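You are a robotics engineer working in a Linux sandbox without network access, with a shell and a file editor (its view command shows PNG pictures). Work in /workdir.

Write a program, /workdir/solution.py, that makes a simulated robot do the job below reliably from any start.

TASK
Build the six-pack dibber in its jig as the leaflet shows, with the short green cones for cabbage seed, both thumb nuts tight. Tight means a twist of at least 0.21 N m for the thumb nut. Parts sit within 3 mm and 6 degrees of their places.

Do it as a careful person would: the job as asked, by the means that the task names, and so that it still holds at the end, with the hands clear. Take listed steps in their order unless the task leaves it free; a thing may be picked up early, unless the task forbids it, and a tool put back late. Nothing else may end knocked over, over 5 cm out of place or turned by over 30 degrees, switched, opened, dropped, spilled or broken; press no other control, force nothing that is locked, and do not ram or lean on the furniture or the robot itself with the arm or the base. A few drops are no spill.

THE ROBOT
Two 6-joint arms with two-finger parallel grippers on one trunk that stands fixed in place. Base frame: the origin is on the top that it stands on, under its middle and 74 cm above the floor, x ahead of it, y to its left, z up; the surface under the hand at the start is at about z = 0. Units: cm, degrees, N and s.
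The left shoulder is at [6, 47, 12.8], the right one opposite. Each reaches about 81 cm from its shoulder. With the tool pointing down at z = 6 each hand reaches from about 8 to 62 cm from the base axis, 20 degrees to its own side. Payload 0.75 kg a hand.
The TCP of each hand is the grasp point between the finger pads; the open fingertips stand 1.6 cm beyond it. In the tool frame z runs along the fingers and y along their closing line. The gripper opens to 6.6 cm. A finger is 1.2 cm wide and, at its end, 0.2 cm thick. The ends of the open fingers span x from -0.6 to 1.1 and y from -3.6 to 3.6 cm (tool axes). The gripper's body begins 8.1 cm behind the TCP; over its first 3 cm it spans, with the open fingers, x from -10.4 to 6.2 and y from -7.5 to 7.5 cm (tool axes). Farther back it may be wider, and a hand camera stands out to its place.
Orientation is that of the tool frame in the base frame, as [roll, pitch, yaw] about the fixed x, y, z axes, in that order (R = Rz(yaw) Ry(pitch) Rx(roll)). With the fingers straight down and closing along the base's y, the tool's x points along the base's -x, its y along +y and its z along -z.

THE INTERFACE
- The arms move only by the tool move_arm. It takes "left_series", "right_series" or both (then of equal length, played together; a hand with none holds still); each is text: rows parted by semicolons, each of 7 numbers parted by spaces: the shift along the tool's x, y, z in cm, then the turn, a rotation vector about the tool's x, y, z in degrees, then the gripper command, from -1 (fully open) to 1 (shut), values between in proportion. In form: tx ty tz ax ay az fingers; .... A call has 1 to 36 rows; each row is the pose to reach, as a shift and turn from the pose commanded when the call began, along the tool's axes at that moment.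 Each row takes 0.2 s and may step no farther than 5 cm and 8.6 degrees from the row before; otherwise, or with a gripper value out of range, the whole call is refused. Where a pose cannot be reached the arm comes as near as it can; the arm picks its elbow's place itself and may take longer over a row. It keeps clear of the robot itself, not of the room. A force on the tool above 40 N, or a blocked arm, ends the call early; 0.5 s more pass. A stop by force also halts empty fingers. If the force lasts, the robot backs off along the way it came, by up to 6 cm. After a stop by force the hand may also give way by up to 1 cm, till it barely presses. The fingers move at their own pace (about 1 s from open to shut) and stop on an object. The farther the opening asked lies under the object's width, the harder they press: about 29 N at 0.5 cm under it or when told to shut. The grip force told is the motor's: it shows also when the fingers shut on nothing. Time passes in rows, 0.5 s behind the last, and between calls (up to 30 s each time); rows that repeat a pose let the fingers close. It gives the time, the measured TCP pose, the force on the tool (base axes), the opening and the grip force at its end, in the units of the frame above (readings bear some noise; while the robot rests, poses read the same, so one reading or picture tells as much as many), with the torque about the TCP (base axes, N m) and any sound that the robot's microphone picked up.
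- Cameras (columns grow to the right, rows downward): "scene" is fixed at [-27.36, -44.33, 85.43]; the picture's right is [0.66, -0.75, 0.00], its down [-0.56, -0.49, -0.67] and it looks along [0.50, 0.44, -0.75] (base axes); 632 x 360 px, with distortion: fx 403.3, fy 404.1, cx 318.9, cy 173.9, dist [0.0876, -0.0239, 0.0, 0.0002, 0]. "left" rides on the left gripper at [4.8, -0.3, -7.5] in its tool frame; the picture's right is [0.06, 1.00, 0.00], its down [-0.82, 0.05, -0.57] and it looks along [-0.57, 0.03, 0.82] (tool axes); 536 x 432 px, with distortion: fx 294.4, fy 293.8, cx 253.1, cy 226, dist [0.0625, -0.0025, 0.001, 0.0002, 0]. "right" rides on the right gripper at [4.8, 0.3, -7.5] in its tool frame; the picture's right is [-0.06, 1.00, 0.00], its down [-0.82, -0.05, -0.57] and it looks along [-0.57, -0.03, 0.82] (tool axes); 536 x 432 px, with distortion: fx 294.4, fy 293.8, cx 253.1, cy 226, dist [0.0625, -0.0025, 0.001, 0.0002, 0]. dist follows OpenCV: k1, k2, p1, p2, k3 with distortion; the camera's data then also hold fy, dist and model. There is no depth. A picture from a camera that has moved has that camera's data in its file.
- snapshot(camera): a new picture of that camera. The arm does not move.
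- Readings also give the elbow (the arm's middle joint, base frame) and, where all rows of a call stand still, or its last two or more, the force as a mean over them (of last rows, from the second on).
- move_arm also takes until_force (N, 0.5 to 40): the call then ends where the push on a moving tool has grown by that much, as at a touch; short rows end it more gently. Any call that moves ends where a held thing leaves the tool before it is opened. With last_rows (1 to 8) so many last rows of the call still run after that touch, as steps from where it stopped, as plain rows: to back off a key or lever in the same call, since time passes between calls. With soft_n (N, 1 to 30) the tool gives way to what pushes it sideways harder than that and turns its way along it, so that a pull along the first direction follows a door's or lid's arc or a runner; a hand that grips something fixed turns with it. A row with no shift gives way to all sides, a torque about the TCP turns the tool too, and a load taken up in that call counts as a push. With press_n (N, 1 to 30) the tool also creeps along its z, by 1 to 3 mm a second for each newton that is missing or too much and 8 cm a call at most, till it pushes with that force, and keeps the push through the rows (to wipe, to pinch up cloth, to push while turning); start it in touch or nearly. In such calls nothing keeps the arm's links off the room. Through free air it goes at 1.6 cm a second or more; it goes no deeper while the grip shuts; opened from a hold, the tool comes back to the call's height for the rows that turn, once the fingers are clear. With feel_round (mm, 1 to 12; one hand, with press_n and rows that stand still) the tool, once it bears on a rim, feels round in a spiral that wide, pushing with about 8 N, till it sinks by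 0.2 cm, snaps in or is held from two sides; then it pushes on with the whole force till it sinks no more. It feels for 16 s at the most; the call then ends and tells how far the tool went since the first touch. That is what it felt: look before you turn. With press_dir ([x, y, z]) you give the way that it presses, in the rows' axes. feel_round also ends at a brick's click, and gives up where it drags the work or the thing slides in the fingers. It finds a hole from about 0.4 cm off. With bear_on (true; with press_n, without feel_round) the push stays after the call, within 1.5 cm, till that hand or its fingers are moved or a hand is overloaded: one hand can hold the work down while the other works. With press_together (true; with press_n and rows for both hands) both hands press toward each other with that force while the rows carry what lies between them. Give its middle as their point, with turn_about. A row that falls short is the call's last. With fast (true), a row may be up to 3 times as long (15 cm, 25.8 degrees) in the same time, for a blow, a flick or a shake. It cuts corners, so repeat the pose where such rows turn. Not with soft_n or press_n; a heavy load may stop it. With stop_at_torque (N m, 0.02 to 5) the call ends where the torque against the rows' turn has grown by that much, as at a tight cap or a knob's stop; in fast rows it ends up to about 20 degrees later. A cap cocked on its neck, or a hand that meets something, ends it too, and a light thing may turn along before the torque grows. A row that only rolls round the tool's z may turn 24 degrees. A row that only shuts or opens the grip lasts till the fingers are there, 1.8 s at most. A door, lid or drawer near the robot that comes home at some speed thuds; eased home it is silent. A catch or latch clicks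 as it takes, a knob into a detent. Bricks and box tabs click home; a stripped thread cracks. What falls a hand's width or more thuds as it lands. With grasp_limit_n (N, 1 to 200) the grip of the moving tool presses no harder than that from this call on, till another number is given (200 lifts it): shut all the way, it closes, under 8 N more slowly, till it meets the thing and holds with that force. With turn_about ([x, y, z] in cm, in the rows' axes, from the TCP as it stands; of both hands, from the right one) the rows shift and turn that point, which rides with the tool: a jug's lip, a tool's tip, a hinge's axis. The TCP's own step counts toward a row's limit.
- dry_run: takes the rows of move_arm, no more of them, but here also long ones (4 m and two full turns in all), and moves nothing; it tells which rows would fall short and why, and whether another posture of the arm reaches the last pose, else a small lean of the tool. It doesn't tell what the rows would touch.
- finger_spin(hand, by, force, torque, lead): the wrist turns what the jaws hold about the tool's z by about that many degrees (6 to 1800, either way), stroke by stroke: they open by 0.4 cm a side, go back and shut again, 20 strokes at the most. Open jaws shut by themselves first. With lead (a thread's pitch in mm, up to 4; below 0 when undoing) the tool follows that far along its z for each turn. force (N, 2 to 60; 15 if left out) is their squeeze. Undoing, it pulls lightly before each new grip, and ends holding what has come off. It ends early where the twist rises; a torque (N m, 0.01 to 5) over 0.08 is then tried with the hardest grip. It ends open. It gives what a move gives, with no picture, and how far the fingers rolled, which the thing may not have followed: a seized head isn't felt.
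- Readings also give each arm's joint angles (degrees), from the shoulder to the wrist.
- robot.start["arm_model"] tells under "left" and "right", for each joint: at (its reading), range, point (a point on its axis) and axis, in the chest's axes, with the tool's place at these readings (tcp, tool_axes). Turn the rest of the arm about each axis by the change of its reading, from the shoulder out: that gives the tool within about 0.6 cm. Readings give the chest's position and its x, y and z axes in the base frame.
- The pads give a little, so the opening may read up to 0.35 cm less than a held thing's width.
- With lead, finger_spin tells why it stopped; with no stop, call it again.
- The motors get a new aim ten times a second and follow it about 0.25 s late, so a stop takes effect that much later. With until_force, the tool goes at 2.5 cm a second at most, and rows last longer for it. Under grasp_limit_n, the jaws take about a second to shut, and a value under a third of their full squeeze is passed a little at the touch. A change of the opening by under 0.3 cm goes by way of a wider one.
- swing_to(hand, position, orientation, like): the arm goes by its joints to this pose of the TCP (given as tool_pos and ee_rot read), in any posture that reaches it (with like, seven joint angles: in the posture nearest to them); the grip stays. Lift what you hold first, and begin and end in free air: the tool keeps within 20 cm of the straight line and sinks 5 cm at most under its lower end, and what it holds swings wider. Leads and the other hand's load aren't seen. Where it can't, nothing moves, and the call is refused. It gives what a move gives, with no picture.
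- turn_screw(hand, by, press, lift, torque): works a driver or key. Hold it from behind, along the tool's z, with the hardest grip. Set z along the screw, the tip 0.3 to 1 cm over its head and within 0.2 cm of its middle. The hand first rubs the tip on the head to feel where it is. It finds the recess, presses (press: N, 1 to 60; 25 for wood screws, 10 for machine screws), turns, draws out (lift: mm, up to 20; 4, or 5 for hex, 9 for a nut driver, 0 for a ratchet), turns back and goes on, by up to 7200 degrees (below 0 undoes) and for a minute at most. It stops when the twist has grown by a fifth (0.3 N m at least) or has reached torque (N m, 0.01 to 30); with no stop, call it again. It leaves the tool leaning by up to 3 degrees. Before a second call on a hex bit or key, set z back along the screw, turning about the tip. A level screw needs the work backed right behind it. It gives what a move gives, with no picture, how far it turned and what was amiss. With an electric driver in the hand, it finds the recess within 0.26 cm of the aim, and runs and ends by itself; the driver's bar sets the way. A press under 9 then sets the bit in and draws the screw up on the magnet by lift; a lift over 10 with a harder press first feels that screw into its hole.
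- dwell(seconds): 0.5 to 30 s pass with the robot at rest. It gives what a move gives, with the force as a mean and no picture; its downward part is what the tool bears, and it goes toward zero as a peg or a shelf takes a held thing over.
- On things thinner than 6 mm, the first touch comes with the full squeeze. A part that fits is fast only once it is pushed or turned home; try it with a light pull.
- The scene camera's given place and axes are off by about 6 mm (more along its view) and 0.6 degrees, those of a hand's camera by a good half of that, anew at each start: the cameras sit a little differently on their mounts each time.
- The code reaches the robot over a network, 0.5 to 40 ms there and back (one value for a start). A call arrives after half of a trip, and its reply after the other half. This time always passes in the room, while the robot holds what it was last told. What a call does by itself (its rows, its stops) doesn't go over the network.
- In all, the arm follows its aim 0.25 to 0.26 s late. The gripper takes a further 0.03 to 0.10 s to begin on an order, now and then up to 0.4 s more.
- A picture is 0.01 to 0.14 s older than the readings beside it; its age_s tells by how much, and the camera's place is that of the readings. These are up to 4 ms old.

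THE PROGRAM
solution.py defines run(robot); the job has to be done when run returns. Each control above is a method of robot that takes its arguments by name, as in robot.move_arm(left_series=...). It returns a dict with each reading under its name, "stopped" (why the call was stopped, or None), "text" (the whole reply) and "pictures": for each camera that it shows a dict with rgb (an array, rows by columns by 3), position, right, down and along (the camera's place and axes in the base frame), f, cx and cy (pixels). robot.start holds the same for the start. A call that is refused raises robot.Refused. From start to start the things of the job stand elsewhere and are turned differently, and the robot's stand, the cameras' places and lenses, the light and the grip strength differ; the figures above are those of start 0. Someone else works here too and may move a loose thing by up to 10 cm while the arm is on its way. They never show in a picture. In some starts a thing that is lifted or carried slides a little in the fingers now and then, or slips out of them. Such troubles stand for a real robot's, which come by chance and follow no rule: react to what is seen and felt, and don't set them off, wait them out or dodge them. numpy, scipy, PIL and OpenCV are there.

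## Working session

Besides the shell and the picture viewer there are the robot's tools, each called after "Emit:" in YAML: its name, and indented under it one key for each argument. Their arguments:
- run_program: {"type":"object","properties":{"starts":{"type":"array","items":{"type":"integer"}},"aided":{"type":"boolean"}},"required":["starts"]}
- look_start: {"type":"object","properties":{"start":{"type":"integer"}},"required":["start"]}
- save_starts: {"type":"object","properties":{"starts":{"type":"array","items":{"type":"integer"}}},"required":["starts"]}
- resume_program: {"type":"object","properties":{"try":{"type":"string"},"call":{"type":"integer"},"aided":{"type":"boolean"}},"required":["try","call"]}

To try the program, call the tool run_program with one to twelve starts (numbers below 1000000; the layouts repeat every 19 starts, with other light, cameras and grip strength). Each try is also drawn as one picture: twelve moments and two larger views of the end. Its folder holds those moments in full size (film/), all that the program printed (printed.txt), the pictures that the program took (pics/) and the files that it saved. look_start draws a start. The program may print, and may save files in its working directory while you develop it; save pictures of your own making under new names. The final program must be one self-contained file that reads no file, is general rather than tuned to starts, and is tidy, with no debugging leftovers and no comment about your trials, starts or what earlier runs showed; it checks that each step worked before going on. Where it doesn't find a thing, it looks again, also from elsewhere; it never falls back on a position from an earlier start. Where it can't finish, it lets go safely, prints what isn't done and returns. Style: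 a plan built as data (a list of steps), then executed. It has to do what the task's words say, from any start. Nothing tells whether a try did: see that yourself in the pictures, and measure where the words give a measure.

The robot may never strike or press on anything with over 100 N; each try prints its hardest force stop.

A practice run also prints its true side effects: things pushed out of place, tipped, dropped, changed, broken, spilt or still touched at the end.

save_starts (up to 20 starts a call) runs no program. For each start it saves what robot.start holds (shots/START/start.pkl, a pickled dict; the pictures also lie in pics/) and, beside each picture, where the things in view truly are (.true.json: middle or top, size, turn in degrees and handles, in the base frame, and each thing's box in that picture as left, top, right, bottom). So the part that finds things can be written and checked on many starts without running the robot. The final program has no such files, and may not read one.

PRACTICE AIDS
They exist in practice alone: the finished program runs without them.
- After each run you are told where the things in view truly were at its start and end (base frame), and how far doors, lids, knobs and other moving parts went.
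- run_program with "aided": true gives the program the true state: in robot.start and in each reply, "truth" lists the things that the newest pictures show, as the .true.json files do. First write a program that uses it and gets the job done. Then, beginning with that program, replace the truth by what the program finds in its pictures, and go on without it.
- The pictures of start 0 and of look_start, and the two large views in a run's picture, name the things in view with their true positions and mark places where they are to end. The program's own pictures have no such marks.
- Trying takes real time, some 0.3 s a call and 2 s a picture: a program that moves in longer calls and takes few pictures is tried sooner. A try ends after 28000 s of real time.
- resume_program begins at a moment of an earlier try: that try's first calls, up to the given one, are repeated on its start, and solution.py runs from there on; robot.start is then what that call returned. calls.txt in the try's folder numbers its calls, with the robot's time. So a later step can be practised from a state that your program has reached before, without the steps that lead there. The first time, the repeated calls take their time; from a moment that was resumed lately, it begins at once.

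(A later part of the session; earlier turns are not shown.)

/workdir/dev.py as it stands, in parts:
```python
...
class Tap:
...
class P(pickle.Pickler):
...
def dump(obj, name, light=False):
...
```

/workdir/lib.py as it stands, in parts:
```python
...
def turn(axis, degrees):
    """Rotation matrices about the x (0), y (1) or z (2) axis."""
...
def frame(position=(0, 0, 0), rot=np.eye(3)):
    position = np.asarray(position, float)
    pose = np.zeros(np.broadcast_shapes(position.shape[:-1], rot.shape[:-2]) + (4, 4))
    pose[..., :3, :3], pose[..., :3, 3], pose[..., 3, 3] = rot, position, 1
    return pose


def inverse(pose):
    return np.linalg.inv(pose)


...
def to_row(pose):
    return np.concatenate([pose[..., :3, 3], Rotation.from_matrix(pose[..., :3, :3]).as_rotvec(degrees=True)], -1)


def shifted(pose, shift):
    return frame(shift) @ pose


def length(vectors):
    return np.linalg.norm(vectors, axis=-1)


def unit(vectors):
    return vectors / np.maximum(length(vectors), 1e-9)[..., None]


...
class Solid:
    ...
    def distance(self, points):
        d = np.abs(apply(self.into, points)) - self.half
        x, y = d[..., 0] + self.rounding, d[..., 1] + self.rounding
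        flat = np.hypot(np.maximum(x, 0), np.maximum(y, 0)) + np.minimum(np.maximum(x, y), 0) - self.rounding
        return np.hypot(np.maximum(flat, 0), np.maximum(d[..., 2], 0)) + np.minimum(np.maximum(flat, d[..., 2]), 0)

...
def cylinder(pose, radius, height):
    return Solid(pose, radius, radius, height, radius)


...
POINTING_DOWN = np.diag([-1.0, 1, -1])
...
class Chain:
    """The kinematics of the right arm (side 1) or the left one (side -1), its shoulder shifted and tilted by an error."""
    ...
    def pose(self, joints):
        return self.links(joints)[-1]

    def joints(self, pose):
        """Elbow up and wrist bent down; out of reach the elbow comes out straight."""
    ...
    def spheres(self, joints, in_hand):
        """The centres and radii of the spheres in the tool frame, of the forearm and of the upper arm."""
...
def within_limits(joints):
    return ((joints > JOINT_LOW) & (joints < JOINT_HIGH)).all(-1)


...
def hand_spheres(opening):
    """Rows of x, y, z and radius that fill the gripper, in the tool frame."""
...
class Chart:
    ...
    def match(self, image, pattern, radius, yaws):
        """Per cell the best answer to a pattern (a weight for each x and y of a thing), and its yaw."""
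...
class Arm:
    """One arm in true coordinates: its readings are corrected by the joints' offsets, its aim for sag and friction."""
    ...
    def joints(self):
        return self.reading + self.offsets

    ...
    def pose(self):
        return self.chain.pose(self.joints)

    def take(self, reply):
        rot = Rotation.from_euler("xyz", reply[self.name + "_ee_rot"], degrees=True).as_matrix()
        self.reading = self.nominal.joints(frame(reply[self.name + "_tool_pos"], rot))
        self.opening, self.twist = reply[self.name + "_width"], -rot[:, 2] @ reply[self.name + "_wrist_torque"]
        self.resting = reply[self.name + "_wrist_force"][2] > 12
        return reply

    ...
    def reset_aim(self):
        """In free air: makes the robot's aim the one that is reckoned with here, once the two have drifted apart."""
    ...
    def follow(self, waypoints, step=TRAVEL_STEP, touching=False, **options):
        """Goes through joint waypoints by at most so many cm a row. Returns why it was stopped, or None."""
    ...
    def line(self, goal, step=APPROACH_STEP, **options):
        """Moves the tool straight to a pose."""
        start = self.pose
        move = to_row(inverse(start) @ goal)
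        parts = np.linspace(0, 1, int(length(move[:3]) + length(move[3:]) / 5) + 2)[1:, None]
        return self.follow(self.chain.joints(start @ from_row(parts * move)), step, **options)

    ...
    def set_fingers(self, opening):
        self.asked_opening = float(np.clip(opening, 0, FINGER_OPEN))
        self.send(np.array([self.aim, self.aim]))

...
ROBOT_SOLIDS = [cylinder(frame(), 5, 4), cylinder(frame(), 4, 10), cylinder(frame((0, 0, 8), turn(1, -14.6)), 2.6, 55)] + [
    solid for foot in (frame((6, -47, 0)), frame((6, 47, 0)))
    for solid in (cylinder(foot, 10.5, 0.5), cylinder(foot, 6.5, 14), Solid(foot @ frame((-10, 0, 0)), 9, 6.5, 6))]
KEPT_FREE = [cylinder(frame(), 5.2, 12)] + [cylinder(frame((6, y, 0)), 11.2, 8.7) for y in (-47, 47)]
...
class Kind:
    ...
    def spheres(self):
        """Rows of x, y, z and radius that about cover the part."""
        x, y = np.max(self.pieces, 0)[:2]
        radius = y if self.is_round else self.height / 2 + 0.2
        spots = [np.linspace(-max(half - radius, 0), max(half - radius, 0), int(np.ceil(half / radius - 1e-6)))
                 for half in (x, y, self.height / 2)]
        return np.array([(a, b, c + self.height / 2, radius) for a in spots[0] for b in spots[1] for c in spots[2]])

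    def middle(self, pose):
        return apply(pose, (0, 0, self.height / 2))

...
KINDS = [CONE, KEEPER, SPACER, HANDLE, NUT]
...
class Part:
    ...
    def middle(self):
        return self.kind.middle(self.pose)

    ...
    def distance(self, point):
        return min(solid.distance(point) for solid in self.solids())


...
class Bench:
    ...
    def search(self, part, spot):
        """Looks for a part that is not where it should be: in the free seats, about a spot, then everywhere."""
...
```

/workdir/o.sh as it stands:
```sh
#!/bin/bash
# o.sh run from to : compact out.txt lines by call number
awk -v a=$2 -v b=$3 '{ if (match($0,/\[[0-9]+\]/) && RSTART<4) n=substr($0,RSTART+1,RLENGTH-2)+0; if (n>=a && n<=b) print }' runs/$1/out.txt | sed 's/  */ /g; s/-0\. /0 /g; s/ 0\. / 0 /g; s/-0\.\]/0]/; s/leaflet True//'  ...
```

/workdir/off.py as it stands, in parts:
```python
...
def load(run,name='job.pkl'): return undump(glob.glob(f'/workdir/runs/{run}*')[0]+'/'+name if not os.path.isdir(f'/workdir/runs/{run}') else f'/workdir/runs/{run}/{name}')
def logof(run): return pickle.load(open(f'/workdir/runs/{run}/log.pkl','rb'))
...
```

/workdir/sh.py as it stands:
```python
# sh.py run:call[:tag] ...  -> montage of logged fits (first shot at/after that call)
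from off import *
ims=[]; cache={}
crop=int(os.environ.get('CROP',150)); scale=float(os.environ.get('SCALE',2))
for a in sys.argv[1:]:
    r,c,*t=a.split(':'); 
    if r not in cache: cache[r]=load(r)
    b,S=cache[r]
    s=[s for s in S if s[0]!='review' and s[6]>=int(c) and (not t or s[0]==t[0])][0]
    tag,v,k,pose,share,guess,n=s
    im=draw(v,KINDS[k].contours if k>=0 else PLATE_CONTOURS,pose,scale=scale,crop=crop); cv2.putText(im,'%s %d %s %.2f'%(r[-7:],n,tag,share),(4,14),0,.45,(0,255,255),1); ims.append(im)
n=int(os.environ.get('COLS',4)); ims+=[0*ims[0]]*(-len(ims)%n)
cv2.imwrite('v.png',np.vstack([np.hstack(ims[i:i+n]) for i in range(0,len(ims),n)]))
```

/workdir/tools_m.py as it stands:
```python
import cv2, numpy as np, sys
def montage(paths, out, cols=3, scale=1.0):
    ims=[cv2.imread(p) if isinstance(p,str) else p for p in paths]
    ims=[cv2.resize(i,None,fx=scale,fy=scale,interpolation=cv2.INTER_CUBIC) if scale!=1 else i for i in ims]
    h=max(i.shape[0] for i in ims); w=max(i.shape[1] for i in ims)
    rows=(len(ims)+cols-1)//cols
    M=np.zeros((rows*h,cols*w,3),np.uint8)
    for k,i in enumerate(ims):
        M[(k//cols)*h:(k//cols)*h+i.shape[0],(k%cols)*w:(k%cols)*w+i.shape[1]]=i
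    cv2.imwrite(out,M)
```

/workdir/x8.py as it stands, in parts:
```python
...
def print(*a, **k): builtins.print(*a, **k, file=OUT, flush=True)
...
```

```bash
cd /workdir && cat > t71.py <<'E'
from off import *
import re,glob
for r in sorted(os.path.basename(p) for a in sys.argv[1:] for p in glob.glob('runs/'+a+'*')):
    try: L=logof(r); b,S=load(r)
    except Exception as e: continue
    lines=open('runs/%s/out.txt'%r).read().split('\n'); dabs=[]; tilt=0
    for l in lines:
        m=re.match(r'\[(\d+)\] thumb nut.*tilt (\S+)',l)
        if m: dabs=[]; tilt=m[2]
        m=re.match(r' *\[(\d+)\] down -0.3 lag (\S+)',l)
        if m: dabs.append((int(m[1]),float(m[2])))
        if l.strip().startswith('placed') and dabs:
            n,lag=dabs[-1]; k=L[n-1][1]; h='left' if 'left_series' in k else 'right'; a=b.arms[h=='right']
            def st(i):
                a.take(L[i-1][2]); T=L[i-1][2].get('truth') or []
                t=min([t for t in T if 'nut' in t['name']] or [dict(centre=[0,0,0],tilt=0)],key=lambda t:length(t['centre']-a.pose[:3,3]))
                s=min([t for t in T if 'spacer' in t['name']] or [dict(centre=[0,0,0],tilt=0)],key=lambda t:length(t['centre']-a.pose[:3,3]))
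                return a.pose[2,3],t['centre'][2],length((np.array(t['centre'])-s['centre'])[:2]),t['tilt']
            e=n+1
            while len(L[e][1][h+'_series'].split(';'))>2: e+=1
            z0=st(n); z1=st(e); z2=st(e+1)
            off=np.array([float(x) for x in l.split('[')[1].strip(' ]').split()])
            print(r[:3],r[9:],n,'tilt',tilt,' '.join('%.2f'%d[1] for d in dabs),'| z',z0[1],'-> end lag %.2f z %.1f | open z %.1f off %.1f t%d'%(lag+z1[0]-z0[0],z1[1],z2[1],z2[2],z2[3]),'| seen',l.split()[1],'lat %.2f dz %.2f'%(length(off[:2]),off[2]))
            dabs=[]
E
python t71.py 029 030
```

```text
029 56 402 tilt 0 0.26 | z 15.5 -> end lag 0.14 z 15.4 | open z 15.4 off 0.1 t0 | seen 0.89 lat 0.18 dz -0.22
029 56 429 tilt -13 0.46 | z 15.7 -> end lag 0.22 z 15.5 | open z 15.5 off 0.0 t0 | seen 0.88 lat 0.07 dz -0.05
029 57 328 tilt 0 0.26 | z 15.5 -> end lag 0.19 z 15.5 | open z 15.4 off 0.0 t0 | seen 0.88 lat 0.09 dz -0.07
029 57 353 tilt 13 0.19 | z 15.5 -> end lag 0.07 z 15.4 | open z 15.4 off 0.1 t0 | seen 0.71 lat 0.06 dz -0.17
029 58 337 tilt 0 0.42 | z 15.7 -> end lag 0.17 z 15.4 | open z 15.4 off 0.0 t0 | seen 0.77 lat 0.04 dz -0.15
029 58 359 tilt 0 0.28 | z 15.5 -> end lag 0.15 z 15.4 | open z 15.4 off 0.0 t0 | seen 0.82 lat 0.07 dz -0.27
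029 59 399 tilt 0 0.22 | z 15.5 -> end lag 0.07 z 15.4 | open z 15.4 off 0.1 t0 | seen 0.78 lat 0.06 dz -0.17
029 59 426 tilt 0 0.23 | z 15.5 -> end lag 0.11 z 15.4 | open z 15.4 off 0.1 t0 | seen 0.78 lat 0.15 dz -0.21
029 61 317 tilt 0 0.16 | z 15.5 -> end lag 0.04 z 15.4 | open z 15.4 off 0.0 t0 | seen 0.84 lat 0.08 dz -0.10
029 61 360 tilt -13 0.21 | z 15.5 -> end lag 0.17 z 15.5 | open z 15.5 off 0.1 t0 | seen 0.85 lat 0.12 dz 0.04
029 62 327 tilt 0 0.26 | z 15.5 -> end lag 0.19 z 15.4 | open z 15.4 off 0.1 t0 | seen 0.84 lat 0.06 dz -0.02
029 62 350 tilt -13 0.29 | z 15.5 -> end lag 0.27 z 15.5 | open z 15.5 off 0.0 t0 | seen 0.92 lat 0.06 dz -0.11
029 63 312 tilt 0 0.20 | z 15.5 -> end lag 0.08 z 15.4 | open z 15.4 off 0.0 t0 | seen 0.84 lat 0.08 dz -0.19
029 63 334 tilt 13 0.25 | z 15.5 -> end lag 0.12 z 15.4 | open z 15.4 off 0.0 t0 | seen 0.81 lat 0.09 dz -0.16
029 64 320 tilt 0 0.37 | z 15.7 -> end lag 0.11 z 15.5 | open z 15.5 off 0.0 t0 | seen 0.75 lat 0.04 dz -0.16
029 64 350 tilt -13 0.29 | z 15.5 -> end lag 0.21 z 15.5 | open z 15.5 off 0.1 t0 | seen 0.89 lat 0.04 dz -0.08
029 65 338 tilt 0 0.43 | z 15.7 -> end lag 0.18 z 15.5 | open z 15.5 off 0.1 t0 | seen 0.77 lat 0.15 dz -0.30
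029 65 361 tilt -13 0.45 | z 15.7 -> end lag 0.46 z 15.7 | open z 15.7 off 0.4 t6 | seen 0.88 lat 0.44 dz 0.10
029 66 330 tilt 0 0.44 | z 15.7 -> end lag 0.13 z 15.4 | open z 15.4 off 0.0 t0 | seen 0.84 lat 0.09 dz -0.31
029 66 358 tilt -20 0.28 | z 15.5 -> end lag 0.25 z 15.5 | open z 15.5 off 14.8 t0 | seen 0.84 lat 0.08 dz -0.10
029 67 338 tilt 0 0.32 | z 15.5 -> end lag 0.19 z 15.4 | open z 15.4 off 0.0 t0 | seen 0.83 lat 0.10 dz -0.07
029 67 368 tilt 0 0.48 | z 15.7 -> end lag 0.32 z 15.5 | open z 15.5 off 0.1 t0 | seen 0.68 lat 0.25 dz -0.17
030 68 317 tilt 0 0.39 0.41 0.24 | z 15.5 -> end lag 0.10 z 15.4 | open z 15.4 off 0.0 t0 | seen 0.85 lat 0.15 dz -0.08
030 68 340 tilt -13 0.29 | z 15.5 -> end lag 0.28 z 15.5 | open z 15.5 off 0.0 t0 | seen 0.87 lat 0.14 dz -0.01
030 69 399 tilt 0 0.51 0.55 0.55 0.49 0.51 0.33 | z 15.5 -> end lag 0.22 z 15.4 | open z 15.4 off 0.0 t0 | seen 0.81 lat 0.18 dz -0.24
030 69 426 tilt -13 0.34 | z 15.5 -> end lag 0.27 z 15.5 | open z 15.5 off 0.0 t0 | seen 0.76 lat 0.16 dz -0.05
030 70 361 tilt -13 0.32 | z 15.5 -> end lag 0.26 z 15.5 | open z 15.5 off 0.0 t0 | seen 0.85 lat 0.03 dz -0.04
030 70 391 tilt -13 0.25 | z 15.5 -> end lag 0.11 z 15.4 | open z 15.4 off 0.1 t0 | seen 0.87 lat 0.06 dz -0.04
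030 71 315 tilt 0 0.20 | z 15.5 -> end lag 0.08 z 15.4 | open z 15.4 off 0.1 t0 | seen 0.72 lat 0.16 dz -0.50
030 71 353 tilt 0 0.42 0.44 0.43 0.45 0.25 | z 15.5 -> end lag 0.15 z 15.4 | open z 15.4 off 0.0 t0 | seen 0.71 lat 0.12 dz -0.33
030 72 362 tilt 0 0.42 0.39 0.42 0.32 | z 15.6 -> end lag 0.08 z 15.4 | open z 15.4 off 0.0 t0 | seen 0.74 lat 0.22 dz -0.43
030 73 329 tilt 0 0.30 | z 15.5 -> end lag 0.15 z 15.4 | open z 15.4 off 0.0 t0 | seen 0.83 lat 0.04 dz -0.14
030 73 359 tilt -13 0.17 | z 15.5 -> end lag 0.12 z 15.5 | open z 15.5 off 0.0 t0 | seen 0.88 lat 0.08 dz -0.09
030 74 384 tilt -13 0.39 0.41 0.37 0.36 0.39 0.21 | z 15.5 -> end lag 0.16 z 15.5 | open z 15.5 off 0.0 t0 | seen 0.9 lat 0.11 dz 0.03
030 74 409 tilt 13 0.29 | z 15.5 -> end lag 0.18 z 15.4 | open z 15.4 off 0.1 t0 | seen 0.86 lat 0.02 dz -0.11
030 75 398 tilt 0 0.28 | z 15.5 -> end lag 0.17 z 15.4 | open z 15.4 off 0.1 t0 | seen 0.79 lat 0.13 dz -0.18
030 75 422 tilt -13 0.24 | z 15.5 -> end lag 0.21 z 15.5 | open z 15.5 off 0.1 t0 | seen 0.82 lat 0.03 dz -0.15
030 77 357 tilt 0 0.26 | z 15.5 -> end lag 0.12 z 15.4 | open z 15.4 off 0.1 t0 | seen 0.81 lat 0.09 dz -0.09
030 77 382 tilt 0 0.23 | z 15.5 -> end lag 0.10 z 15.4 | open z 15.4 off 0.1 t0 | seen 0.76 lat 0.01 dz -0.18
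030 78 336 tilt 0 0.73 0.73 0.73 0.93 0.93 0.97 0.95 0.97 0.96 0.93 0.76 | z 15.5 -> end lag 0.63 z 15.4 | open z 15.4 off 0.1 t0 | seen 0.79 lat 0.22 dz -0.36
030 78 383 tilt 0 0.32 | z 15.5 -> end lag 0.20 z 15.4 | open z 15.4 off 0.1 t0 | seen 0.73 lat 0.05 dz -0.28
030 79 323 tilt 0 0.40 0.35 0.37 0.34 | z 15.7 -> end lag 0.37 z 15.7 | open z 15.7 off 0.4 t7 | seen 0.75 lat 0.48 dz -0.29
030 79 371 tilt 0 0.46 0.44 0.43 0.26 | z 15.5 -> end lag 0.13 z 15.4 | open z 15.4 off 0.0 t0 | seen 0.75 lat 0.02 dz -0.09
030 84 355 tilt 0 0.36 0.36 0.19 | z 15.5 -> end lag 0.07 z 15.4 | open z 15.4 off 0.0 t0 | seen 0.78 lat 0.11 dz -0.11
030 84 379 tilt -13 0.23 | z 15.5 -> end lag 0.19 z 15.5 | open z 15.5 off 0.0 t0 | seen 0.88 lat 0.04 dz -0.09
```

```bash
cd /workdir && W=190 ./o.sh 030_start79 392 600 | cut -c1-190 | head -40; python - <<'E'
from off import *
L=logof('030_start79'); b,S=load('030_start79')
for i,(n,k,o) in enumerate(L):
    if 'out of reach' in str(o.get('text')):
        h='left' if 'left_series' in k else 'right'; a=b.arms[h=='right']; a.take(o)
        sp=hand_spheres(a.opening); c,r=a.nominal.spheres(a.reading,sp)
        d=np.array([s.distance(c)-r for s in ROBOT_SOLIDS[:3]+KEPT_FREE[:1]])
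        print(i+1,h,a.pose[:3,3],o[h+'_tool_pos'],a.joints.round(),d.min(1),[ (c[j].round(1), r[j]) for j in d.argmin(1)[2:]], [l for l in o['text'].split('\n') if 'reach' in l][0][:200])
E
```

```text
 [392] parts  block [13.27 22.22] [('thumb ', 2.4, -6.3, 0.9, 0)]
Setback in 'run the first thumb nut down': the thumb nut is not where it was
[392] thumb nut [ 2.43 -6.34 0.91] 0 left tilt -45 cost inf seat 0 
 before 0.7 [ 0.1 -0.06 0 0. 0 0. ]
 before 0.75 [0.12 0.13 0 0. 0 0. ]
 [399] REFUSED swing_to it found no way there; nothing moved {'hand': 'right', 'position': [4.4586873425606335, -4.4432639710678, 3.9509937223018703], 'orientation': [-159.39244984555933, 21
Setback in 'run the first thumb nut down': the arm fell short
Setback in 'run the first thumb nut down': the arm fell short
 [438] parts  block [13.27 22.22] [('thumb ', 0.7, -7.8, 0.9, 0)]
[438] thumb nut [ 0.69 -7.83 0.89] 0 right tilt 20 cost 9.5 seat 0 
 [441] plate 1.00 151 [0 0.04 0 0. 0 -0.02]
 before 0.76 [ 0.02 -0.03 0 0. 0 0. ]
 before 0.79 [-0.02 0.02 0 0. 0 0. ]
 [448] the hand does not get to its place
 [450] REFUSED swing_to it found no way there; nothing moved {'hand': 'right', 'position': [1.1803126044693126, -7.482859922644721, 3.4162188044603674], 'orientation': [178.15399204857306, -
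Setback in 'run the first thumb nut down': the arm fell short
GAVE UP run the first thumb nut down
397 right [ 4.64 -5.24  2.45] [4.35, -5.23, 2.3] [  84.   12.  122.   39.   26. -105.] [0.78 1.78 1.39 0.58] [(array([-1.6, -5.7, 16.1]), np.float64(1.7)), (array([ 3.9, -4.5,  1.1]), np.float64(0.1375))] right hand out of reach, approached as far as the arm can: row 4 (row 4: the arm would meet the robot's body; short by 0.4 cm and 0.0 degrees)
399 right [ 4.64 -5.28  2.5 ] [4.37, -5.27, 2.35] [  84.   12.  122.   38.   26. -104.] [0.83 1.83 1.3  0.63] [(array([-1.6, -5.6, 16.2]), np.float64(1.7)), (array([ 4.2, -4.7,  2.5]), np.float64(0.475))] right hand out of reach, approached as far as the arm can: row 1 (row 1: the arm would meet the robot's body; short by 0.9 cm and 0.0 degrees)
400 right [ 4.75 -5.02  3.08] [4.47, -5.01, 2.92] [  84.   12.  122.   38.   27. -104.] [0.3  1.3  1.22 0.1 ] [(array([-1.4, -5.5, 16.8]), np.float64(1.7)), (array([ 4.9, -2.3,  2.4]), np.float64(0.1375))] right hand out of reach, approached as far as the arm can: row 1 (row 1: the arm would meet the robot's body; short by 2.7 cm and 0.0 degrees)
402 right [ 5.14 -4.97  3.25] [4.87, -4.96, 3.09] [  84.   11.  122.   38.   27. -103.] [0.8  1.79 1.23 0.59] [(array([-1. , -5.4, 16.9]), np.float64(1.7)), (array([ 6.1, -1.6,  4.3]), np.float64(0.475))] right hand out of reach, approached as far as the arm can: row 1 (row 1: the arm would meet the robot's body; short by 2.1 cm and 1.0 degrees)
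448 right [ 1.23 -8.29  2.1 ] [1.17, -8.31, 1.97] [ 90.  12. 121.  25.  36. 116.] [0.67 1.54 3.07 0.34] [(array([ 3.9, -5.7,  7.4]), np.float64(1.35)), (array([ 3.9, -5.7,  7.4]), np.float64(1.35))] right hand out of reach, approached as far as the arm can: row 1 (row 1: the arm would meet the robot's body; short by 1.0 cm and 1.0 degrees)
450 right [ 1.22 -8.26  2.11] [1.16, -8.28, 1.98] [ 90.  12. 121.  25.  36. 116.] [0.64 1.51 3.04 0.31] [(array([ 3.9, -5.6,  7.4]), np.float64(1.35)), (array([ 3.9, -5.6,  7.4]), np.float64(1.35))] right hand out of reach, approached as far as the arm can: row 1 (row 1: the arm would meet the robot's body; short by 0.8 cm and 0.0 degrees)
451 right [ 1.11 -8.5   2.28] [1.07, -8.52, 2.15] [ 90.  11. 120.  25.  37. 117.] [0.45 1.42 2.97 0.22] [(array([ 4.7, -4.9,  7.5]), np.float64(1.35)), (array([ 4.3, -5. ,  6.2]), np.float64(1.2155172413793105))] right hand out of reach, approached as far as the arm can: row 1 (row 1: the arm would meet the robot's body; short by 2.0 cm and 0.0 degrees)
```

```bash
cd /workdir && grep -l "dry_run" *.py; f=$(grep -l "guard.pkl" x*.py | head -1); cat $f; f=$(grep -l "guard.pkl" t*.py | tail -1); echo "--- $f"; cat $f; cat off.py; cat build.sh; cat r.py
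```

```text
ex1.py
x5.py
import re
def run(robot):
    tap = Tap(robot)
    a = Arm(tap, "right"); rng = np.random.default_rng(1); out = []; S = hand_spheres(6.6)
    def dry(J):
        rows = to_row(inverse(a.nominal.pose(a.aim)) @ a.nominal.pose(J))
        return robot.dry_run(right_series=";".join(" ".join(f"{v:.3f}" for v in (*r, -1)) for r in rows))["text"]
    def gap(J):
        C, R = a.chain.spheres(J, S); return (np.min([s.distance(C) for s in ROBOT_SOLIDS], 0) - R)[..., :-1].min(-1)
    a.reset_aim(); a.line(shifted(a.pose, (-5, 0, 10)), 3)
    for where, centre, stage in (("base", (6, -47), [45, -25, 115, 0, 95, 0]), ("post", (0, 0), [65, -10, 85, 0, 105, 0])):
        for q6 in (-120, -40, 40, 120):
            st = np.array(stage, float); st[5] = q6; a.follow([st]); k = 0
            while k < 75:
                ang = rng.uniform(-10, 120) if where == "base" else rng.uniform(-170, 30); r = rng.uniform(6, 20) if where == "base" else rng.uniform(3, 16)
                T = frame((centre[0] + r * np.cos(np.radians(ang)), centre[1] + r * np.sin(np.radians(ang)), rng.uniform(2, 20)), turn(2, rng.uniform(0, 360)) @ turn(1, 45 * rng.random() ** 1.5) @ turn(2, rng.uniform(0, 360)) @ POINTING_DOWN)
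                g = a.nominal.joints(T)
                if not within_limits(g) or abs(g[5] - q6) > 50 or abs(g[3]) > 60: continue
                P = np.linspace(a.aim, g, 200); d = gap(P)
                if d.min() > 0: continue
                i0, i1 = max(np.argmax(d < 9), 1), np.argmax(d < 0)
                J = np.r_[np.linspace(a.aim, P[i0], 6)[1:], np.linspace(P[i0], P[i1], 32)[1:]]
                out.append((where, J, dry(J))); k += 1
    pickle.dump(out, open("guard.pkl", "wb"))
--- t22.py
from off import *
import re, collections
G=pickle.load(open('runs/015_start0/guard.pkl','rb')); c=Chain(1); S=hand_spheres(6.6)
print(collections.Counter((w,re.sub(r'[\d.]+','',t.split('(row')[-1].split(';')[0])) for w,J,t in G))
B={'base':[],'post':[]}
for w,J,t in G:
    m=re.search(r'\(row (\d+): the arm would meet',t)
    if m and int(m[1])>6: k=int(m[1])-1; B[w].append((J[k]+J[k-1])/2)
    elif m: print('early',w,m[1])
for w in B:
    J=np.array(B[w]); C,R=c.spheres(J,S); d=np.array([s.distance(C)-R for s in ROBOT_SOLIDS])[...,:-1]
    dm=d.min((0,2)); print(w,len(J),np.percentile(dm,[0,5,25,50,75,95,100]))
    si=d.min(2).argmin(0); pi=d.min(0).argmin(1)
    Z=np.r_[S[:,2],np.arange(8)-100.]; X=np.r_[S[:,0],np.zeros(8)]
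    grp=collections.defaultdict(list)
    for a,b,e in zip(si,pi,dm): grp[a,Z[b],'mount' if X[b]<-3 else 'cam' if X[b]>3 else ''].append(e)
    for k in sorted(grp): print('  ',k,len(grp[k]),np.percentile(grp[k],[0,50,100]))
pickle.dump(B,open('guardB.pkl','wb'))
# offline helpers: from off import *
import sys, json, glob, os
src=''.join(open(f).read() for f in sorted(glob.glob('/workdir/src/*.py')))+open('/workdir/dev.py').read()
exec(compile(src,'lib.py','exec'))
from tools_m import montage
def load(run,name='job.pkl'): return undump(glob.glob(f'/workdir/runs/{run}*')[0]+'/'+name if not os.path.isdir(f'/workdir/runs/{run}') else f'/workdir/runs/{run}/{name}')
def logof(run): return pickle.load(open(f'/workdir/runs/{run}/log.pkl','rb'))
def truth(k):
    T={}
    for f in glob.glob(f'/workdir/shots/{k%19}/pics/*.true.json'):
        d=json.load(open(f)); d=d if isinstance(d,list) else d.get('things',d)
        for t in d: T[(t['name'],tuple(t['centre']))]=t
    return list(T.values())
def colour_chart(views,chart,z,solids=()):
    pts=np.dstack([chart.grid,np.full(chart.grid.shape[:2],z)]); tot=0; W=0
    for v in views:
        cam=v.camera; sh=v.shows(pts.reshape(-1,3),cam,solids).reshape(pts.shape[:2]); d=length(pts-cam[:3,3]); w=sh*((cam[2,3]-z)/d)**3*np.minimum(35/d,1.3)**2
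        tot=tot+w[...,None]*v.colours(v.pixels(pts,cam))/v.arm.bench_colour*[140,130,115]; W=W+w
    return (tot/np.maximum(W,.02)[...,None]).clip(0,255).astype(np.uint8)[::-1,::-1,::-1].copy()
def grey(a): return cv2.cvtColor((np.clip(a,0,1)*255).astype(np.uint8)[::-1,::-1].copy(),cv2.COLOR_GRAY2BGR)
def draw(view,contours=(),pose=None,trace=None,scale=1,crop=None,gam=.8):
    im=cv2.resize((255*(view.rgb[...,::-1]/255.)**gam).astype(np.uint8),None,fx=scale,fy=scale,interpolation=cv2.INTER_CUBIC); cam=view.camera; U=[]
    for _,c,loc,_ in (view.outlines(contours,inverse(pose)@cam) if contours else []):
        if len(loc):
            u=(view.pixels(apply(pose,loc),cam)+.5)*scale-.5; U.append(u)
            for p in u: cv2.circle(im,tuple((p*16).round().astype(int)),8,(0,0,255),-1,cv2.LINE_AA,4)
    if crop:
        c=(np.concatenate(U).mean(0) if U else np.array(im.shape[1::-1])/2).astype(int); im=cv2.copyMakeBorder(im,crop,crop,crop,crop,0); c=c.clip(0,np.array(im.shape[1::-1])-2*crop)
        im=im[c[1]:c[1]+2*crop,c[0]:c[0]+2*crop]
    return im

def old(run):
    j=load(run)
    for a in j.arms:
        if not hasattr(a,'nominal'): a.chain=a.nominal=Chain(a.side)
    j.jig,m=calibrate(j.arms,j.plate_traces,j.jig); j.block=None; j.block=find_block(j.views,j.hiding(),j.jig)
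    return j

_undump=undump
def undump(name,robot=None):
    o=_undump(name,robot); b=o[0] if isinstance(o,tuple) else o
    for a in getattr(b,'arms',[]):
        for c in (a.chain,a.nominal):
            if not hasattr(c,'base'): c.base=frame(c.shoulder)
    return o
Solid.alike=False
#!/bin/bash
# build.sh [dev file]: concatenates src/*.py (+ dev file) into solution.py; lib.py is the same without the dev file
cd /workdir; cat src/*.py > lib.py; cat lib.py $@ > solution.py
RESUME=None; LAST=99
```

```bash
cd /workdir && python t22.py 2>&1 | tail -32; cat > t72.py <<'E'
from off import *
B=pickle.load(open('guardB.pkl','rb')); J=np.array(B['post']); c=Chain(1); S=hand_spheres(6.6)
C,R=c.spheres(J,S); C=C[:,:len(S)]; R=R[:len(S)]
rad=length(C[...,:2])-R; low=C[...,2]
d=np.array([s.distance(C)-R for s in ROBOT_SOLIDS[:3]+KEPT_FREE[:1]]).min(0)
i=d.argmin(1); k=np.arange(len(J))
for j in np.argsort(-d.min(1))[:25]: print(d[j].min().round(2),C[j,i[j]],S[i[j]])
E
python t72.py
```

```text
Counter({('post', 'every row is in reach'): 294, ('base', 'every row is in reach'): 165, ('base', " : the arm would meet the robot's body"): 135, ('post', " : the arm would meet the robot's body"): 6})
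base 135 [0.03 0.06 0.38 1.46 2.39 3.76 4.62]
   (np.int64(3), np.float64(1.45), '') 2 [1.74 2.38 3.03]
   (np.int64(4), np.float64(-11.0), 'mount') 9 [0.04 1.37 2.48]
   (np.int64(4), np.float64(-9.5), '') 8 [0.42 1.64 3.15]
   (np.int64(4), np.float64(-8.3), 'cam') 9 [0.37 2.02 4.62]
   (np.int64(4), np.float64(-6.8), '') 2 [1.61 1.64 1.68]
   (np.int64(4), np.float64(-5.2), '') 51 [0.05 1.87 4.39]
   (np.int64(4), np.float64(-3.9), '') 27 [0.03 0.58 3.92]
   (np.int64(4), np.float64(-2.6), '') 13 [0.05 1.59 4.36]
   (np.int64(4), np.float64(-1.5), '') 3 [0.82 2.92 4.62]
   (np.int64(4), np.float64(-0.6), '') 1 [0.13 0.13 0.13]
   (np.int64(4), np.float64(1.45), '') 10 [0.07 1.27 3.59]
post 6 [0.01 0.01 0.03 0.2  0.5  0.56 0.56]
   (np.int64(0), np.float64(1.45), '') 2 [0.35 0.45 0.55]
   (np.int64(1), np.float64(-2.6), '') 2 [0.01 0.29 0.56]
   (np.int64(2), np.float64(-2.6), '') 1 [0.02 0.02 0.02]
   (np.int64(2), np.float64(0.65), '') 1 [0.06 0.06 0.06]
-0.01 [5.78 0.82 6.65] [-0.48 -3.94 -0.6   0.64]
-0.63 [ 5.86 -0.83 11.2 ] [-1.42 -5.05 -5.2   1.35]
-0.66 [ 3.95 -4.36 11.67] [ 1.62  5.05 -5.2   1.35]
-1.47 [ 2.92  3.99 10.88] [-1.1  -4.74 -3.9   1.22]
-1.88 [ 0.85 -2.44 10.26] [ 0.78 -3.44  1.45  0.14]
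-1.94 [ 1.99 -2.34 10.2 ] [-0.19  3.44  1.45  0.14]
```

```bash
cd /workdir && cp -r src src_030 && cat > x11.py <<'E'
import re
def run(robot):
    tap = Tap(robot)
    a = Arm(tap, "right"); rng = np.random.default_rng(1); out = []
    def dry(J):
        rows = to_row(inverse(a.nominal.pose(a.aim)) @ a.nominal.pose(J))
        return robot.dry_run(right_series=";".join(" ".join(f"{v:.3f}" for v in (*r, 1 - 2 * a.asked_opening / 6.6)) for r in rows))["text"]
    def gap(J):
        C, R = a.chain.spheres(J, S); return (np.min([s.distance(C) for s in ROBOT_SOLIDS[:3]], 0) - R)[..., :-1].min(-1)
    a.reset_aim(); a.line(shifted(a.pose, (-5, 0, 10)), 3)
    for opening in (4.2, 0.0):
        S = hand_spheres(opening); a.set_fingers(opening)
        for q6 in (-120, -40, 40, 120):
            st = np.array([75, -10, 110, 0, 75, 0], float); st[5] = q6; a.follow([st]); k = 0
            while k < 40:
                ang = rng.uniform(-150, 20); r = rng.uniform(2, 9)
                T = frame((r * np.cos(np.radians(ang)), r * np.sin(np.radians(ang)), rng.uniform(1.8, 6)), turn(2, rng.uniform(0, 360)) @ turn(1, 45 * rng.random() ** 1.5) @ turn(2, rng.uniform(0, 360)) @ POINTING_DOWN)
                g = a.nominal.joints(T); g0 = a.nominal.joints(shifted(T, 9 * unit(T[:3, 3] * (1, 1, 0))))
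                if not within_limits(g) or not within_limits(g0) or abs(g[5] - q6) > 50 or abs(g[3]) > 60 or abs(g - g0).max() > 40: continue
                P0 = np.linspace(a.aim, g0, 6)[1:]; P = np.linspace(g0, g, 200); d = gap(P)
                if d.min() > -1.5 or gap(P0).min() < 3: continue
                i0, i1 = max(np.argmax(d < 3), 1), np.argmax(d < -1.5)
                J = np.r_[P0, np.linspace(P[i0], P[i1], 31)]
                out.append((opening, J, dry(J))); k += 1
    pickle.dump(out, open("guard.pkl", "wb"))
E
./build.sh dev.py x11.py
```

```text
(no output)
```

Emit:
run_program:
  starts: [0]
  aided: true

```text
start 0: the program ran to its end; ended at 51 s after 333 calls; force stops 0; side effects: none; picture: runs/031_start0/film.png
truly, at the start (base frame, cm): short cone middle [36.1, 30.1, 2.0], turned -71.0 degrees; short cone middle [40.2, 24.2, 2.0], turned -161.0 degrees; short cone middle [33.1, 21.9, 2.0], turned 97.0 degrees; short cone middle [17.5, 12.7, 2.0], turned 64.0 degrees; short cone middle [12.2, 14.4, 2.0], turned -66.0 degrees; short cone middle [29.9, -19.8, 2.0], turned 128.0 degrees; keeper plate middle [9.5, -20.3, 0.6], turned -106.0 degrees; dibber handle middle [21.2, -30.5, 1.0], turned -89.0 degrees; spacer middle [42.8, -13.6, 2.0], turned -144.0 degrees; spacer middle [39.2, -8.7, 2.0], turned -163.0 degrees; thumb nut middle [20.9, 5.8, 0.9], turned -173.0 degrees; thumb nut middle [13.1, -34.9, 0.9], turned 139.0 degrees; dibber plate middle [30.0, -5.0, 9.7], turned -90.0 degrees; long cone middle [23.8, 27.3, 4.1], turned -84.0 degrees; cone block middle [26.5, 25.3, 3.1], turned -84.0 degrees; long cone middle [28.1, 32.4, 4.1], turned -84.0 degrees
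truly, at the end (base frame, cm): short cone middle [36.1, 30.1, 2.0], turned -71.0 degrees; short cone middle [40.2, 24.2, 2.0], turned -161.0 degrees; short cone middle [33.1, 21.9, 2.0], turned 97.0 degrees; short cone middle [17.5, 12.7, 2.0], turned 64.0 degrees; short cone middle [12.2, 14.4, 2.0], turned -66.0 degrees; short cone middle [29.9, -19.8, 2.0], turned 128.0 degrees; keeper plate middle [9.5, -20.3, 0.6], turned -106.0 degrees; dibber handle middle [21.2, -30.5, 1.0], turned -89.0 degrees; spacer middle [42.8, -13.6, 2.0], turned -144.0 degrees; spacer middle [39.2, -8.7, 2.0], turned -163.0 degrees; thumb nut middle [20.9, 5.8, 0.9], turned -173.0 degrees; thumb nut middle [13.1, -34.9, 0.9], turned 139.0 degrees; dibber plate middle [30.0, -5.0, 9.7], turned -90.0 degrees; long cone middle [23.8, 27.3, 4.1], turned -84.0 degrees; cone block middle [26.5, 25.3, 3.1], turned -84.0 degrees; long cone middle [28.1, 32.4, 4.1], turned -84.0 degrees
```

```bash
cd /workdir && cat > t73.py <<'E'
from off import *
import re, collections
G=pickle.load(open('runs/031_start0/guard.pkl','rb')); c=Chain(1)
for op in (4.2,0.0):
    S=hand_spheres(op); B=[]; free=0
    for w,J,t in G:
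        if w!=op: continue
        m=re.search(r'\(row (\d+): the arm would meet',t)
        if m and int(m[1])>6: k=int(m[1])-1; B.append((J[k]+J[k-1])/2)
        elif m: print('early',m[1])
        else: free+=1
    C,R=c.spheres(np.array(B),S); C=C[:,:len(S)]; R=R[:len(S)]
    d=np.array([s.distance(C)-R for s in ROBOT_SOLIDS[:3]]); dm=d.min((0,2)); si=d.min(2).argmin(0); pi=d.min(0).argmin(1)
    print(op,len(B),'free',free,np.percentile(dm,[0,5,25,50,75,95,100]))
    for s in range(3): print('  solid',s,(si==s).sum(),np.percentile(dm[si==s],[0,50,100]) if (si==s).any() else '')
    rad=length(C[...,:2])-R
    for h in (4,6,8,9,10,12): 
        dd=cylinder(frame(),5,h).distance(C)-R; dd=np.minimum(dd,d[2]).min(1); print('  h',h,np.percentile(dd,[0,5,25,50,75,95,100]))
E
python t73.py
```

```text
4.2 144 free 16 [-1.46 -1.22 -0.9  -0.54 -0.11  0.28  0.53]
  solid 0 25 [-0.91  0.09  0.53]
  solid 1 92 [-1.23 -0.67  0.38]
  solid 2 27 [-1.46 -0.73  0.13]
  h 4 [-1.46 -1.02 -0.33  0.09  0.28  0.54  1.18]
  h 6 [-1.46 -1.02 -0.56 -0.38 -0.22  0.05  0.47]
  h 8 [-1.46 -1.38 -1.08 -0.91 -0.54  0.03  0.29]
  h 9 [-1.96 -1.56 -1.38 -1.12 -0.63  0.01  0.29]
  h 10 [-2.03 -1.85 -1.6  -1.29 -0.73 -0.05  0.29]
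  h 12 [-2.83 -2.36 -1.97 -1.53 -1.08 -0.05  0.29]
0.0 142 free 18 [-1.47 -1.29 -0.91 -0.61 -0.07  0.24  0.49]
  solid 0 25 [-0.56  0.01  0.49]
  solid 1 46 [-1.41 -0.72  0.35]
  solid 2 71 [-1.47 -0.71  0.31]
  h 4 [-1.47 -1.27 -0.71 -0.23  0.14  0.49  1.26]
  h 6 [-1.47 -1.27 -0.72 -0.41 -0.17  0.41  1.  ]
  h 8 [-1.47 -1.37 -1.01 -0.65 -0.34  0.26  0.85]
  h 9 [-1.89 -1.47 -1.08 -0.73 -0.41  0.17  0.81]
  h 10 [-2.03 -1.8  -1.29 -0.83 -0.53 -0.04  0.31]
  h 12 [-2.72 -2.4  -1.79 -1.13 -0.71 -0.08  0.24]
```

```bash
cd /workdir && cat > t74.py <<'E'
from off import *
A=[]
for r in sorted(glob.glob('runs/030*')):
    b,S=load(r[5:]); A+=[s[4] for s in S if s[0]=='before' and s[2]==4 and s[5][2,3]>13]
print(np.percentile(A,[0,1,3,10,25,50,90]),len(A))
E
python t74.py; W=140 ./o.sh 030_start70 283 330 | head -40; echo; W=140 ./o.sh 030_start84 196 217 | head -20; echo; W=140 ./o.sh 030_start75 163 222 | grep -v 'held\|before' | head -30; for r in runs/030*; do echo -n "$r $(grep -c 'turn ' $r/out.txt) $(grep -c 'spin ' $r/out.txt) $(tail -1 $r/calls.txt | cut -c1-30); "; done
```

```text
[0.19 0.53 0.59 0.68 0.74 0.78 0.88] 113
 [285] plate 0.99 166 [-0.03 0.02 0 0. 0 0.16]
 before 0.98 [ 0.25 0.01 0 0. 0 -0.02]
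 before 1.0 [ 0.08 0 0. 0 0. -0.03]
 held 0.0 [0 0 0 0. 0 0]
 slid 0.65 [ 0.24 0 -0.03 -0.13 -0.28 0.06]
 held 0.0 [0 0 0 0 0 0.]
 slid 0.49 [ 0.96 -0.02 0.13 0.13 -1.06 0.11]
 [297] the handle sits badly in the fingers
 placed 0.19 [-0.02 0.07 -0.33 -0.26 -1. -0.3 ]
 stuck 0.2 [-0.02 -0.01 1.81 0.13 -3.34 0.07]
 [314] parts  block [38.35 32.39] [('thumb ', 15.3, -1.5, 0.9, 0), ('thumb ', 50.4, 10.5, 0.9, 0), ('handle', 22.2, 11.4, 1.0, 0)]
Setback in 'lay the handle on the spacers': the handle sits badly in the fingers
[314] handle [22.25 11.41 1.03] 0 left tilt -15 cost 0.6 seat 0 
 [317] plate 1.00 157 [ 0.02 0.02 0 0. 0 -0.03]
 before 0.97 [ 0 0.06 0 0. 0 -0.02]
 before 1.0 [-0.06 -0.01 0 0. 0 0.04]
 held 1.0 [ 0.01 0.02 0 0.02 -0.08 -0.2 ]
 held 1.0 [ 0.07 0.02 -0.04 -0.01 -0.17 -0.14]
 held 1.0 [-0.06 -0.01 0.04 0.05 0.16 0.07]

 [199] down 2.1 lag -0.24
 [200] down 0.4 lag -0.02
 placed 0.0 [ 0 0. 0 0. 0 0]
 [203] the short cone is not in its place
 placed 0.86 [-0.12 -0.03 -0.22 0.39 -0.13 0 ]
 [216] parts  block [28.03 28.64] [('keeper', 18.4, -25.4, 0.6, 0), ('spacer', 31.5, -34.5, 2.0, 0), ('spacer', 27.4, -18.0, 1.9, 0), ('hand
Setback in 'set the six short green cones in the plate': the short cone is not in its place
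[216] keeper plate [ 18.45 -25.44 0.6 ] 0 right tilt 0 cost 0.1 seat 0 

 [163] parts  block [36.62 30.68] [('short ', 39.0, 17.9, 2.0, 78), ('keeper', 31.5, -32.1, 0.6, 0), ('spacer', 27.6, 2.9, 1.9, 0), ('spacer
Setback in 'set the six short green cones in the plate': the short cone is not where it was
[163] short cone [25.4 34.88 0.74] 76 left tilt -60 cost 8.5 seat 2 
 slid 0.89 [ 0.57 0.05 -0.22 0 0 0 ]
 [180] down 2.1 lag 0.10
 [181] down 0.4 lag 0.21
 placed 0.0 [0. 0 0. 0 0. 0.]
 [184] the short cone is not in its place
 placed 0.07 [ 0.02 -0.37 0.31 0.33 -0.01 0 ]
 placed 0.96 [-0.05 0.07 -0.09 0.4 0.37 0 ]
 [197] parts  block [36.62 30.68] [('short ', 39.0, 17.9, 2.0, 78), ('keeper', 31.5, -32.1, 0.6, 0), ('spacer', 27.6, 2.9, 1.9, 0), ('spacer
Setback in 'set the six short green cones in the plate': the short cone is not in its place
[197] short cone [38.97 17.92 1.98] 78 left tilt -75 cost inf seat 1 
 placed 0.17 [ 0.02 -0.31 0.1 0.22 -0.06 0 ]
 [219] parts  block [36.62 30.68] [('keeper', 31.5, -32.1, 0.6, 0), ('spacer', 27.6, 2.9, 1.9, 0), ('spacer', 16.6, -4.4, 2.0, 0), ('handle'
Setback in 'set the six short green cones in the plate': a short cone had to be tipped over or pushed out into the open
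[219] short cone [33.76 17.38 1.94] 72 left tilt 75 cost 12.9 seat None [12.63 2.63 0.32]
 slid 0.67 [-0.18 0.07 -0.07 0 0. 0 ]
 slid 0.68 [ 0.03 -0.03 0 0 0 0 ]
 slid 0.7 [-0.38 0.02 0 0. 0 0 ]
runs/030_start68 58 9 780 1434.0 s move_arm; runs/030_start69 76 11 1020 1807.0 s move_arm; runs/030_start70 122 13 1259 1996.9 s move_arm; runs/030_start71 153 2 1220 1805.8 s move_arm; runs/030_start72 75 6 918 1637.9 s move_arm; runs/030_start73 97 11 1060 1743.2 s move_arm; runs/030_start74 76 13 1010 1741.7 s move_arm; runs/030_start75 99 10 1121 1956.3 s move_arm; runs/030_start77 69 7 910 1767.8 s move_arm; runs/030_start78 86 3 924 1597.6 s move_arm; runs/030_start79 0 0 451 971.5 s move_arm; runs/030_start84 58 8 831 1572.9 s move_arm; 
```

```bash
cd /workdir && awk '/^\[[0-9]+\] thumb/{printf "\n%s %s %s tilt %s arc %s: ", $1,$(NF-6),"",$(NF-4),$(NF-2)} /\] spin/{printf "S%s/%s ",$3,$5} /\] turn/{printf "%s:%s ",$3,substr($4,1,1)=="-"?"-":substr($4,3)} /spin|stopped/{if($0~/stopped/) printf "STOP "}' runs/030_start71/out.txt | tail -7 | cut -c1-1500; CROP=260 SCALE=1 COLS=3 python sh.py 030_start70:291:held 030_start70:291:slid 030_start70:296:held
```

```text
[296] right  tilt 0 arc 0.2: 
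[320] right  tilt 0 arc 0.3: 
[358] right  tilt 0 arc 330.0: 6:01 21:- 58:- 100:05 142:05 184:- 226:- 268:- 310:- 330:02 42:03 84:03 126:04 168:05 210:- 252:01 294:01 330:01 42:03 84:05 126:05 168:04 210:04 252:02 294:03 330:04 42:02 84:06 126:09 168:07 210:07 252:06 294:04 330:05 42:- 84:03 126:03 168:02 210:02 252:01 294:01 330:03 42:04 84:05 126:05 168:03 210:06 252:05 294:14 330:25 
[620] left  tilt 0 arc 315.0: S315/14.32 S315/14.21 6:08 21:07 58:07 100:11 142:10 184:13 226:11 268:11 310:10 315:13 42:10 84:16 89:15 94:14 99:13 104:11 109:15 114:14 119:14 124:12 129:13 134:13 139:14 144:13 6:12 21:14 58:16 63:15 68:16 73:14 78:11 83:10 88:10 93:11 98:14 103:10 108:11 113:07 118:10 6:12 21:13 58:16 63:14 68:10 73:16 78:17 
[864] left  tilt 0 arc 315.0: 6:11 21:13 58:08 100:04 142:15 152:17 166:17 186:18 196:21 210:20 6:21 14:24 26:24 40:23 55:24 69:25 6:09 21:20 31:20 45:22 60:23 70:24 84:27 6:25 14:30 23:28 33:24 42:19 51:28 60:30 70:15 6:23 14:29 24:30 32:29 41:33 48:29 55:11 63:23 70:29 6:18 14:32 21:33 28:35 33:34 38:34 43:40 48:40 53:40 58:41 63:44 
[1127] right  tilt 0 arc 330.0: 6:46 
[1144] left  tilt 0 arc 315.0: 6:39 11:38 16:39 21:38 26:44 
```

View /workdir/v.png

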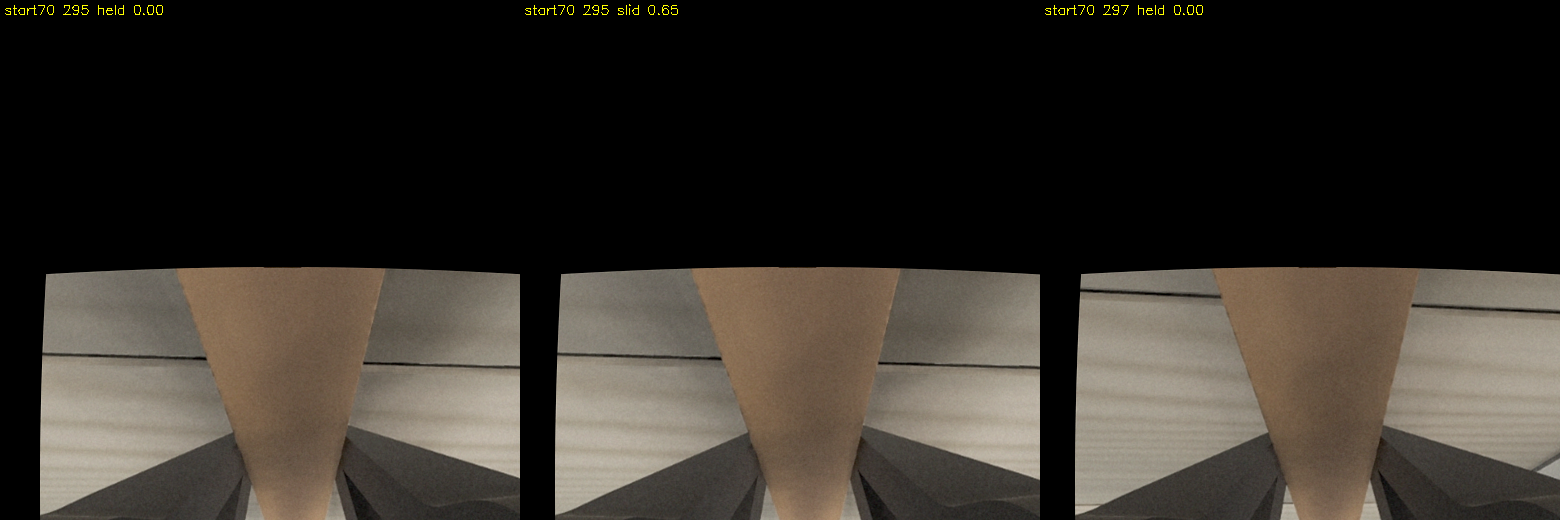

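```bash
cd /workdir && cat > t75.py <<'E'
from off import *
for k in range(5):
  A=[]
  for r in sorted(glob.glob('runs/030*')+glob.glob('runs/029*')):
    cache=globals().setdefault('CA',{})
    if r not in cache: cache[r]=[(s[0],s[2],s[3],s[4],s[5],s[6]) for s in load(r[5:])[1] if s[0]=='placed']
    A+=[(length((KINDS[k].middle(s[2])-KINDS[k].middle(s[4]))[:2]),s[3],r[-2:],s[5]) for s in cache[r] if s[1]==k and s[3]>.5]
  print(KINDS[k].name,len(A),np.percentile([a[0] for a in A],[50,90,97]),[(round(a[0],2),round(a[1],2),a[2],a[3]) for a in sorted(A)[-5:]])
E
python t75.py 2>&1 | sed 's/np.float64//g'; cat ed.py
```

```text
short cone 143 [0.09 0.15 0.19] [((0.2), (0.97), '63', 158), ((0.21), (1.0), '66', 201), ((0.21), (1.0), '77', 220), ((0.22), (1.0), '69', 232), ((0.24), (1.0), '74', 223)]
keeper plate 23 [0.17 0.23 0.26] [((0.21), (0.98), '61', 233), ((0.23), (0.98), '59', 312), ((0.24), (0.97), '75', 295), ((0.26), (0.96), '77', 246), ((0.26), (1.0), '65', 247)]
spacer 46 [0.09 0.2  0.23] [((0.21), (0.98), '67', 286), ((0.22), (0.96), '62', 286), ((0.22), (1.0), '72', 249), ((0.23), (1.0), '72', 277), ((0.3), (0.96), '58', 275)]
handle 44 [0.12 0.17 0.21] [((0.17), (0.87), '57', 303), ((0.19), (0.92), '72', 890), ((0.21), (0.89), '69', 995), ((0.21), (0.84), '74', 983), ((0.23), (0.76), '78', 294)]
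thumb nut 91 [0.11 0.22 0.27] [((0.25), (0.88), '74', 1008), ((0.25), (0.68), '67', 373), ((0.3), (0.83), '66', 1021), ((0.44), (0.88), '65', 365), ((0.49), (0.75), '79', 328)]
def sub(f,a,b,n=1):
    s=open('/workdir/src/'+f).read(); assert s.count(a)==n,(f,s.count(a),a); open('/workdir/src/'+f,'w').write(s.replace(a,b))
def between(f,a,b,new):
    s=open('/workdir/src/'+f).read(); assert s.count(a)==1,(f,s.count(a),a); i=s.index(a); j=s.index(b,i+len(a)) if b else len(s); open('/workdir/src/'+f,'w').write(s[:i]+new+s[j:])
```

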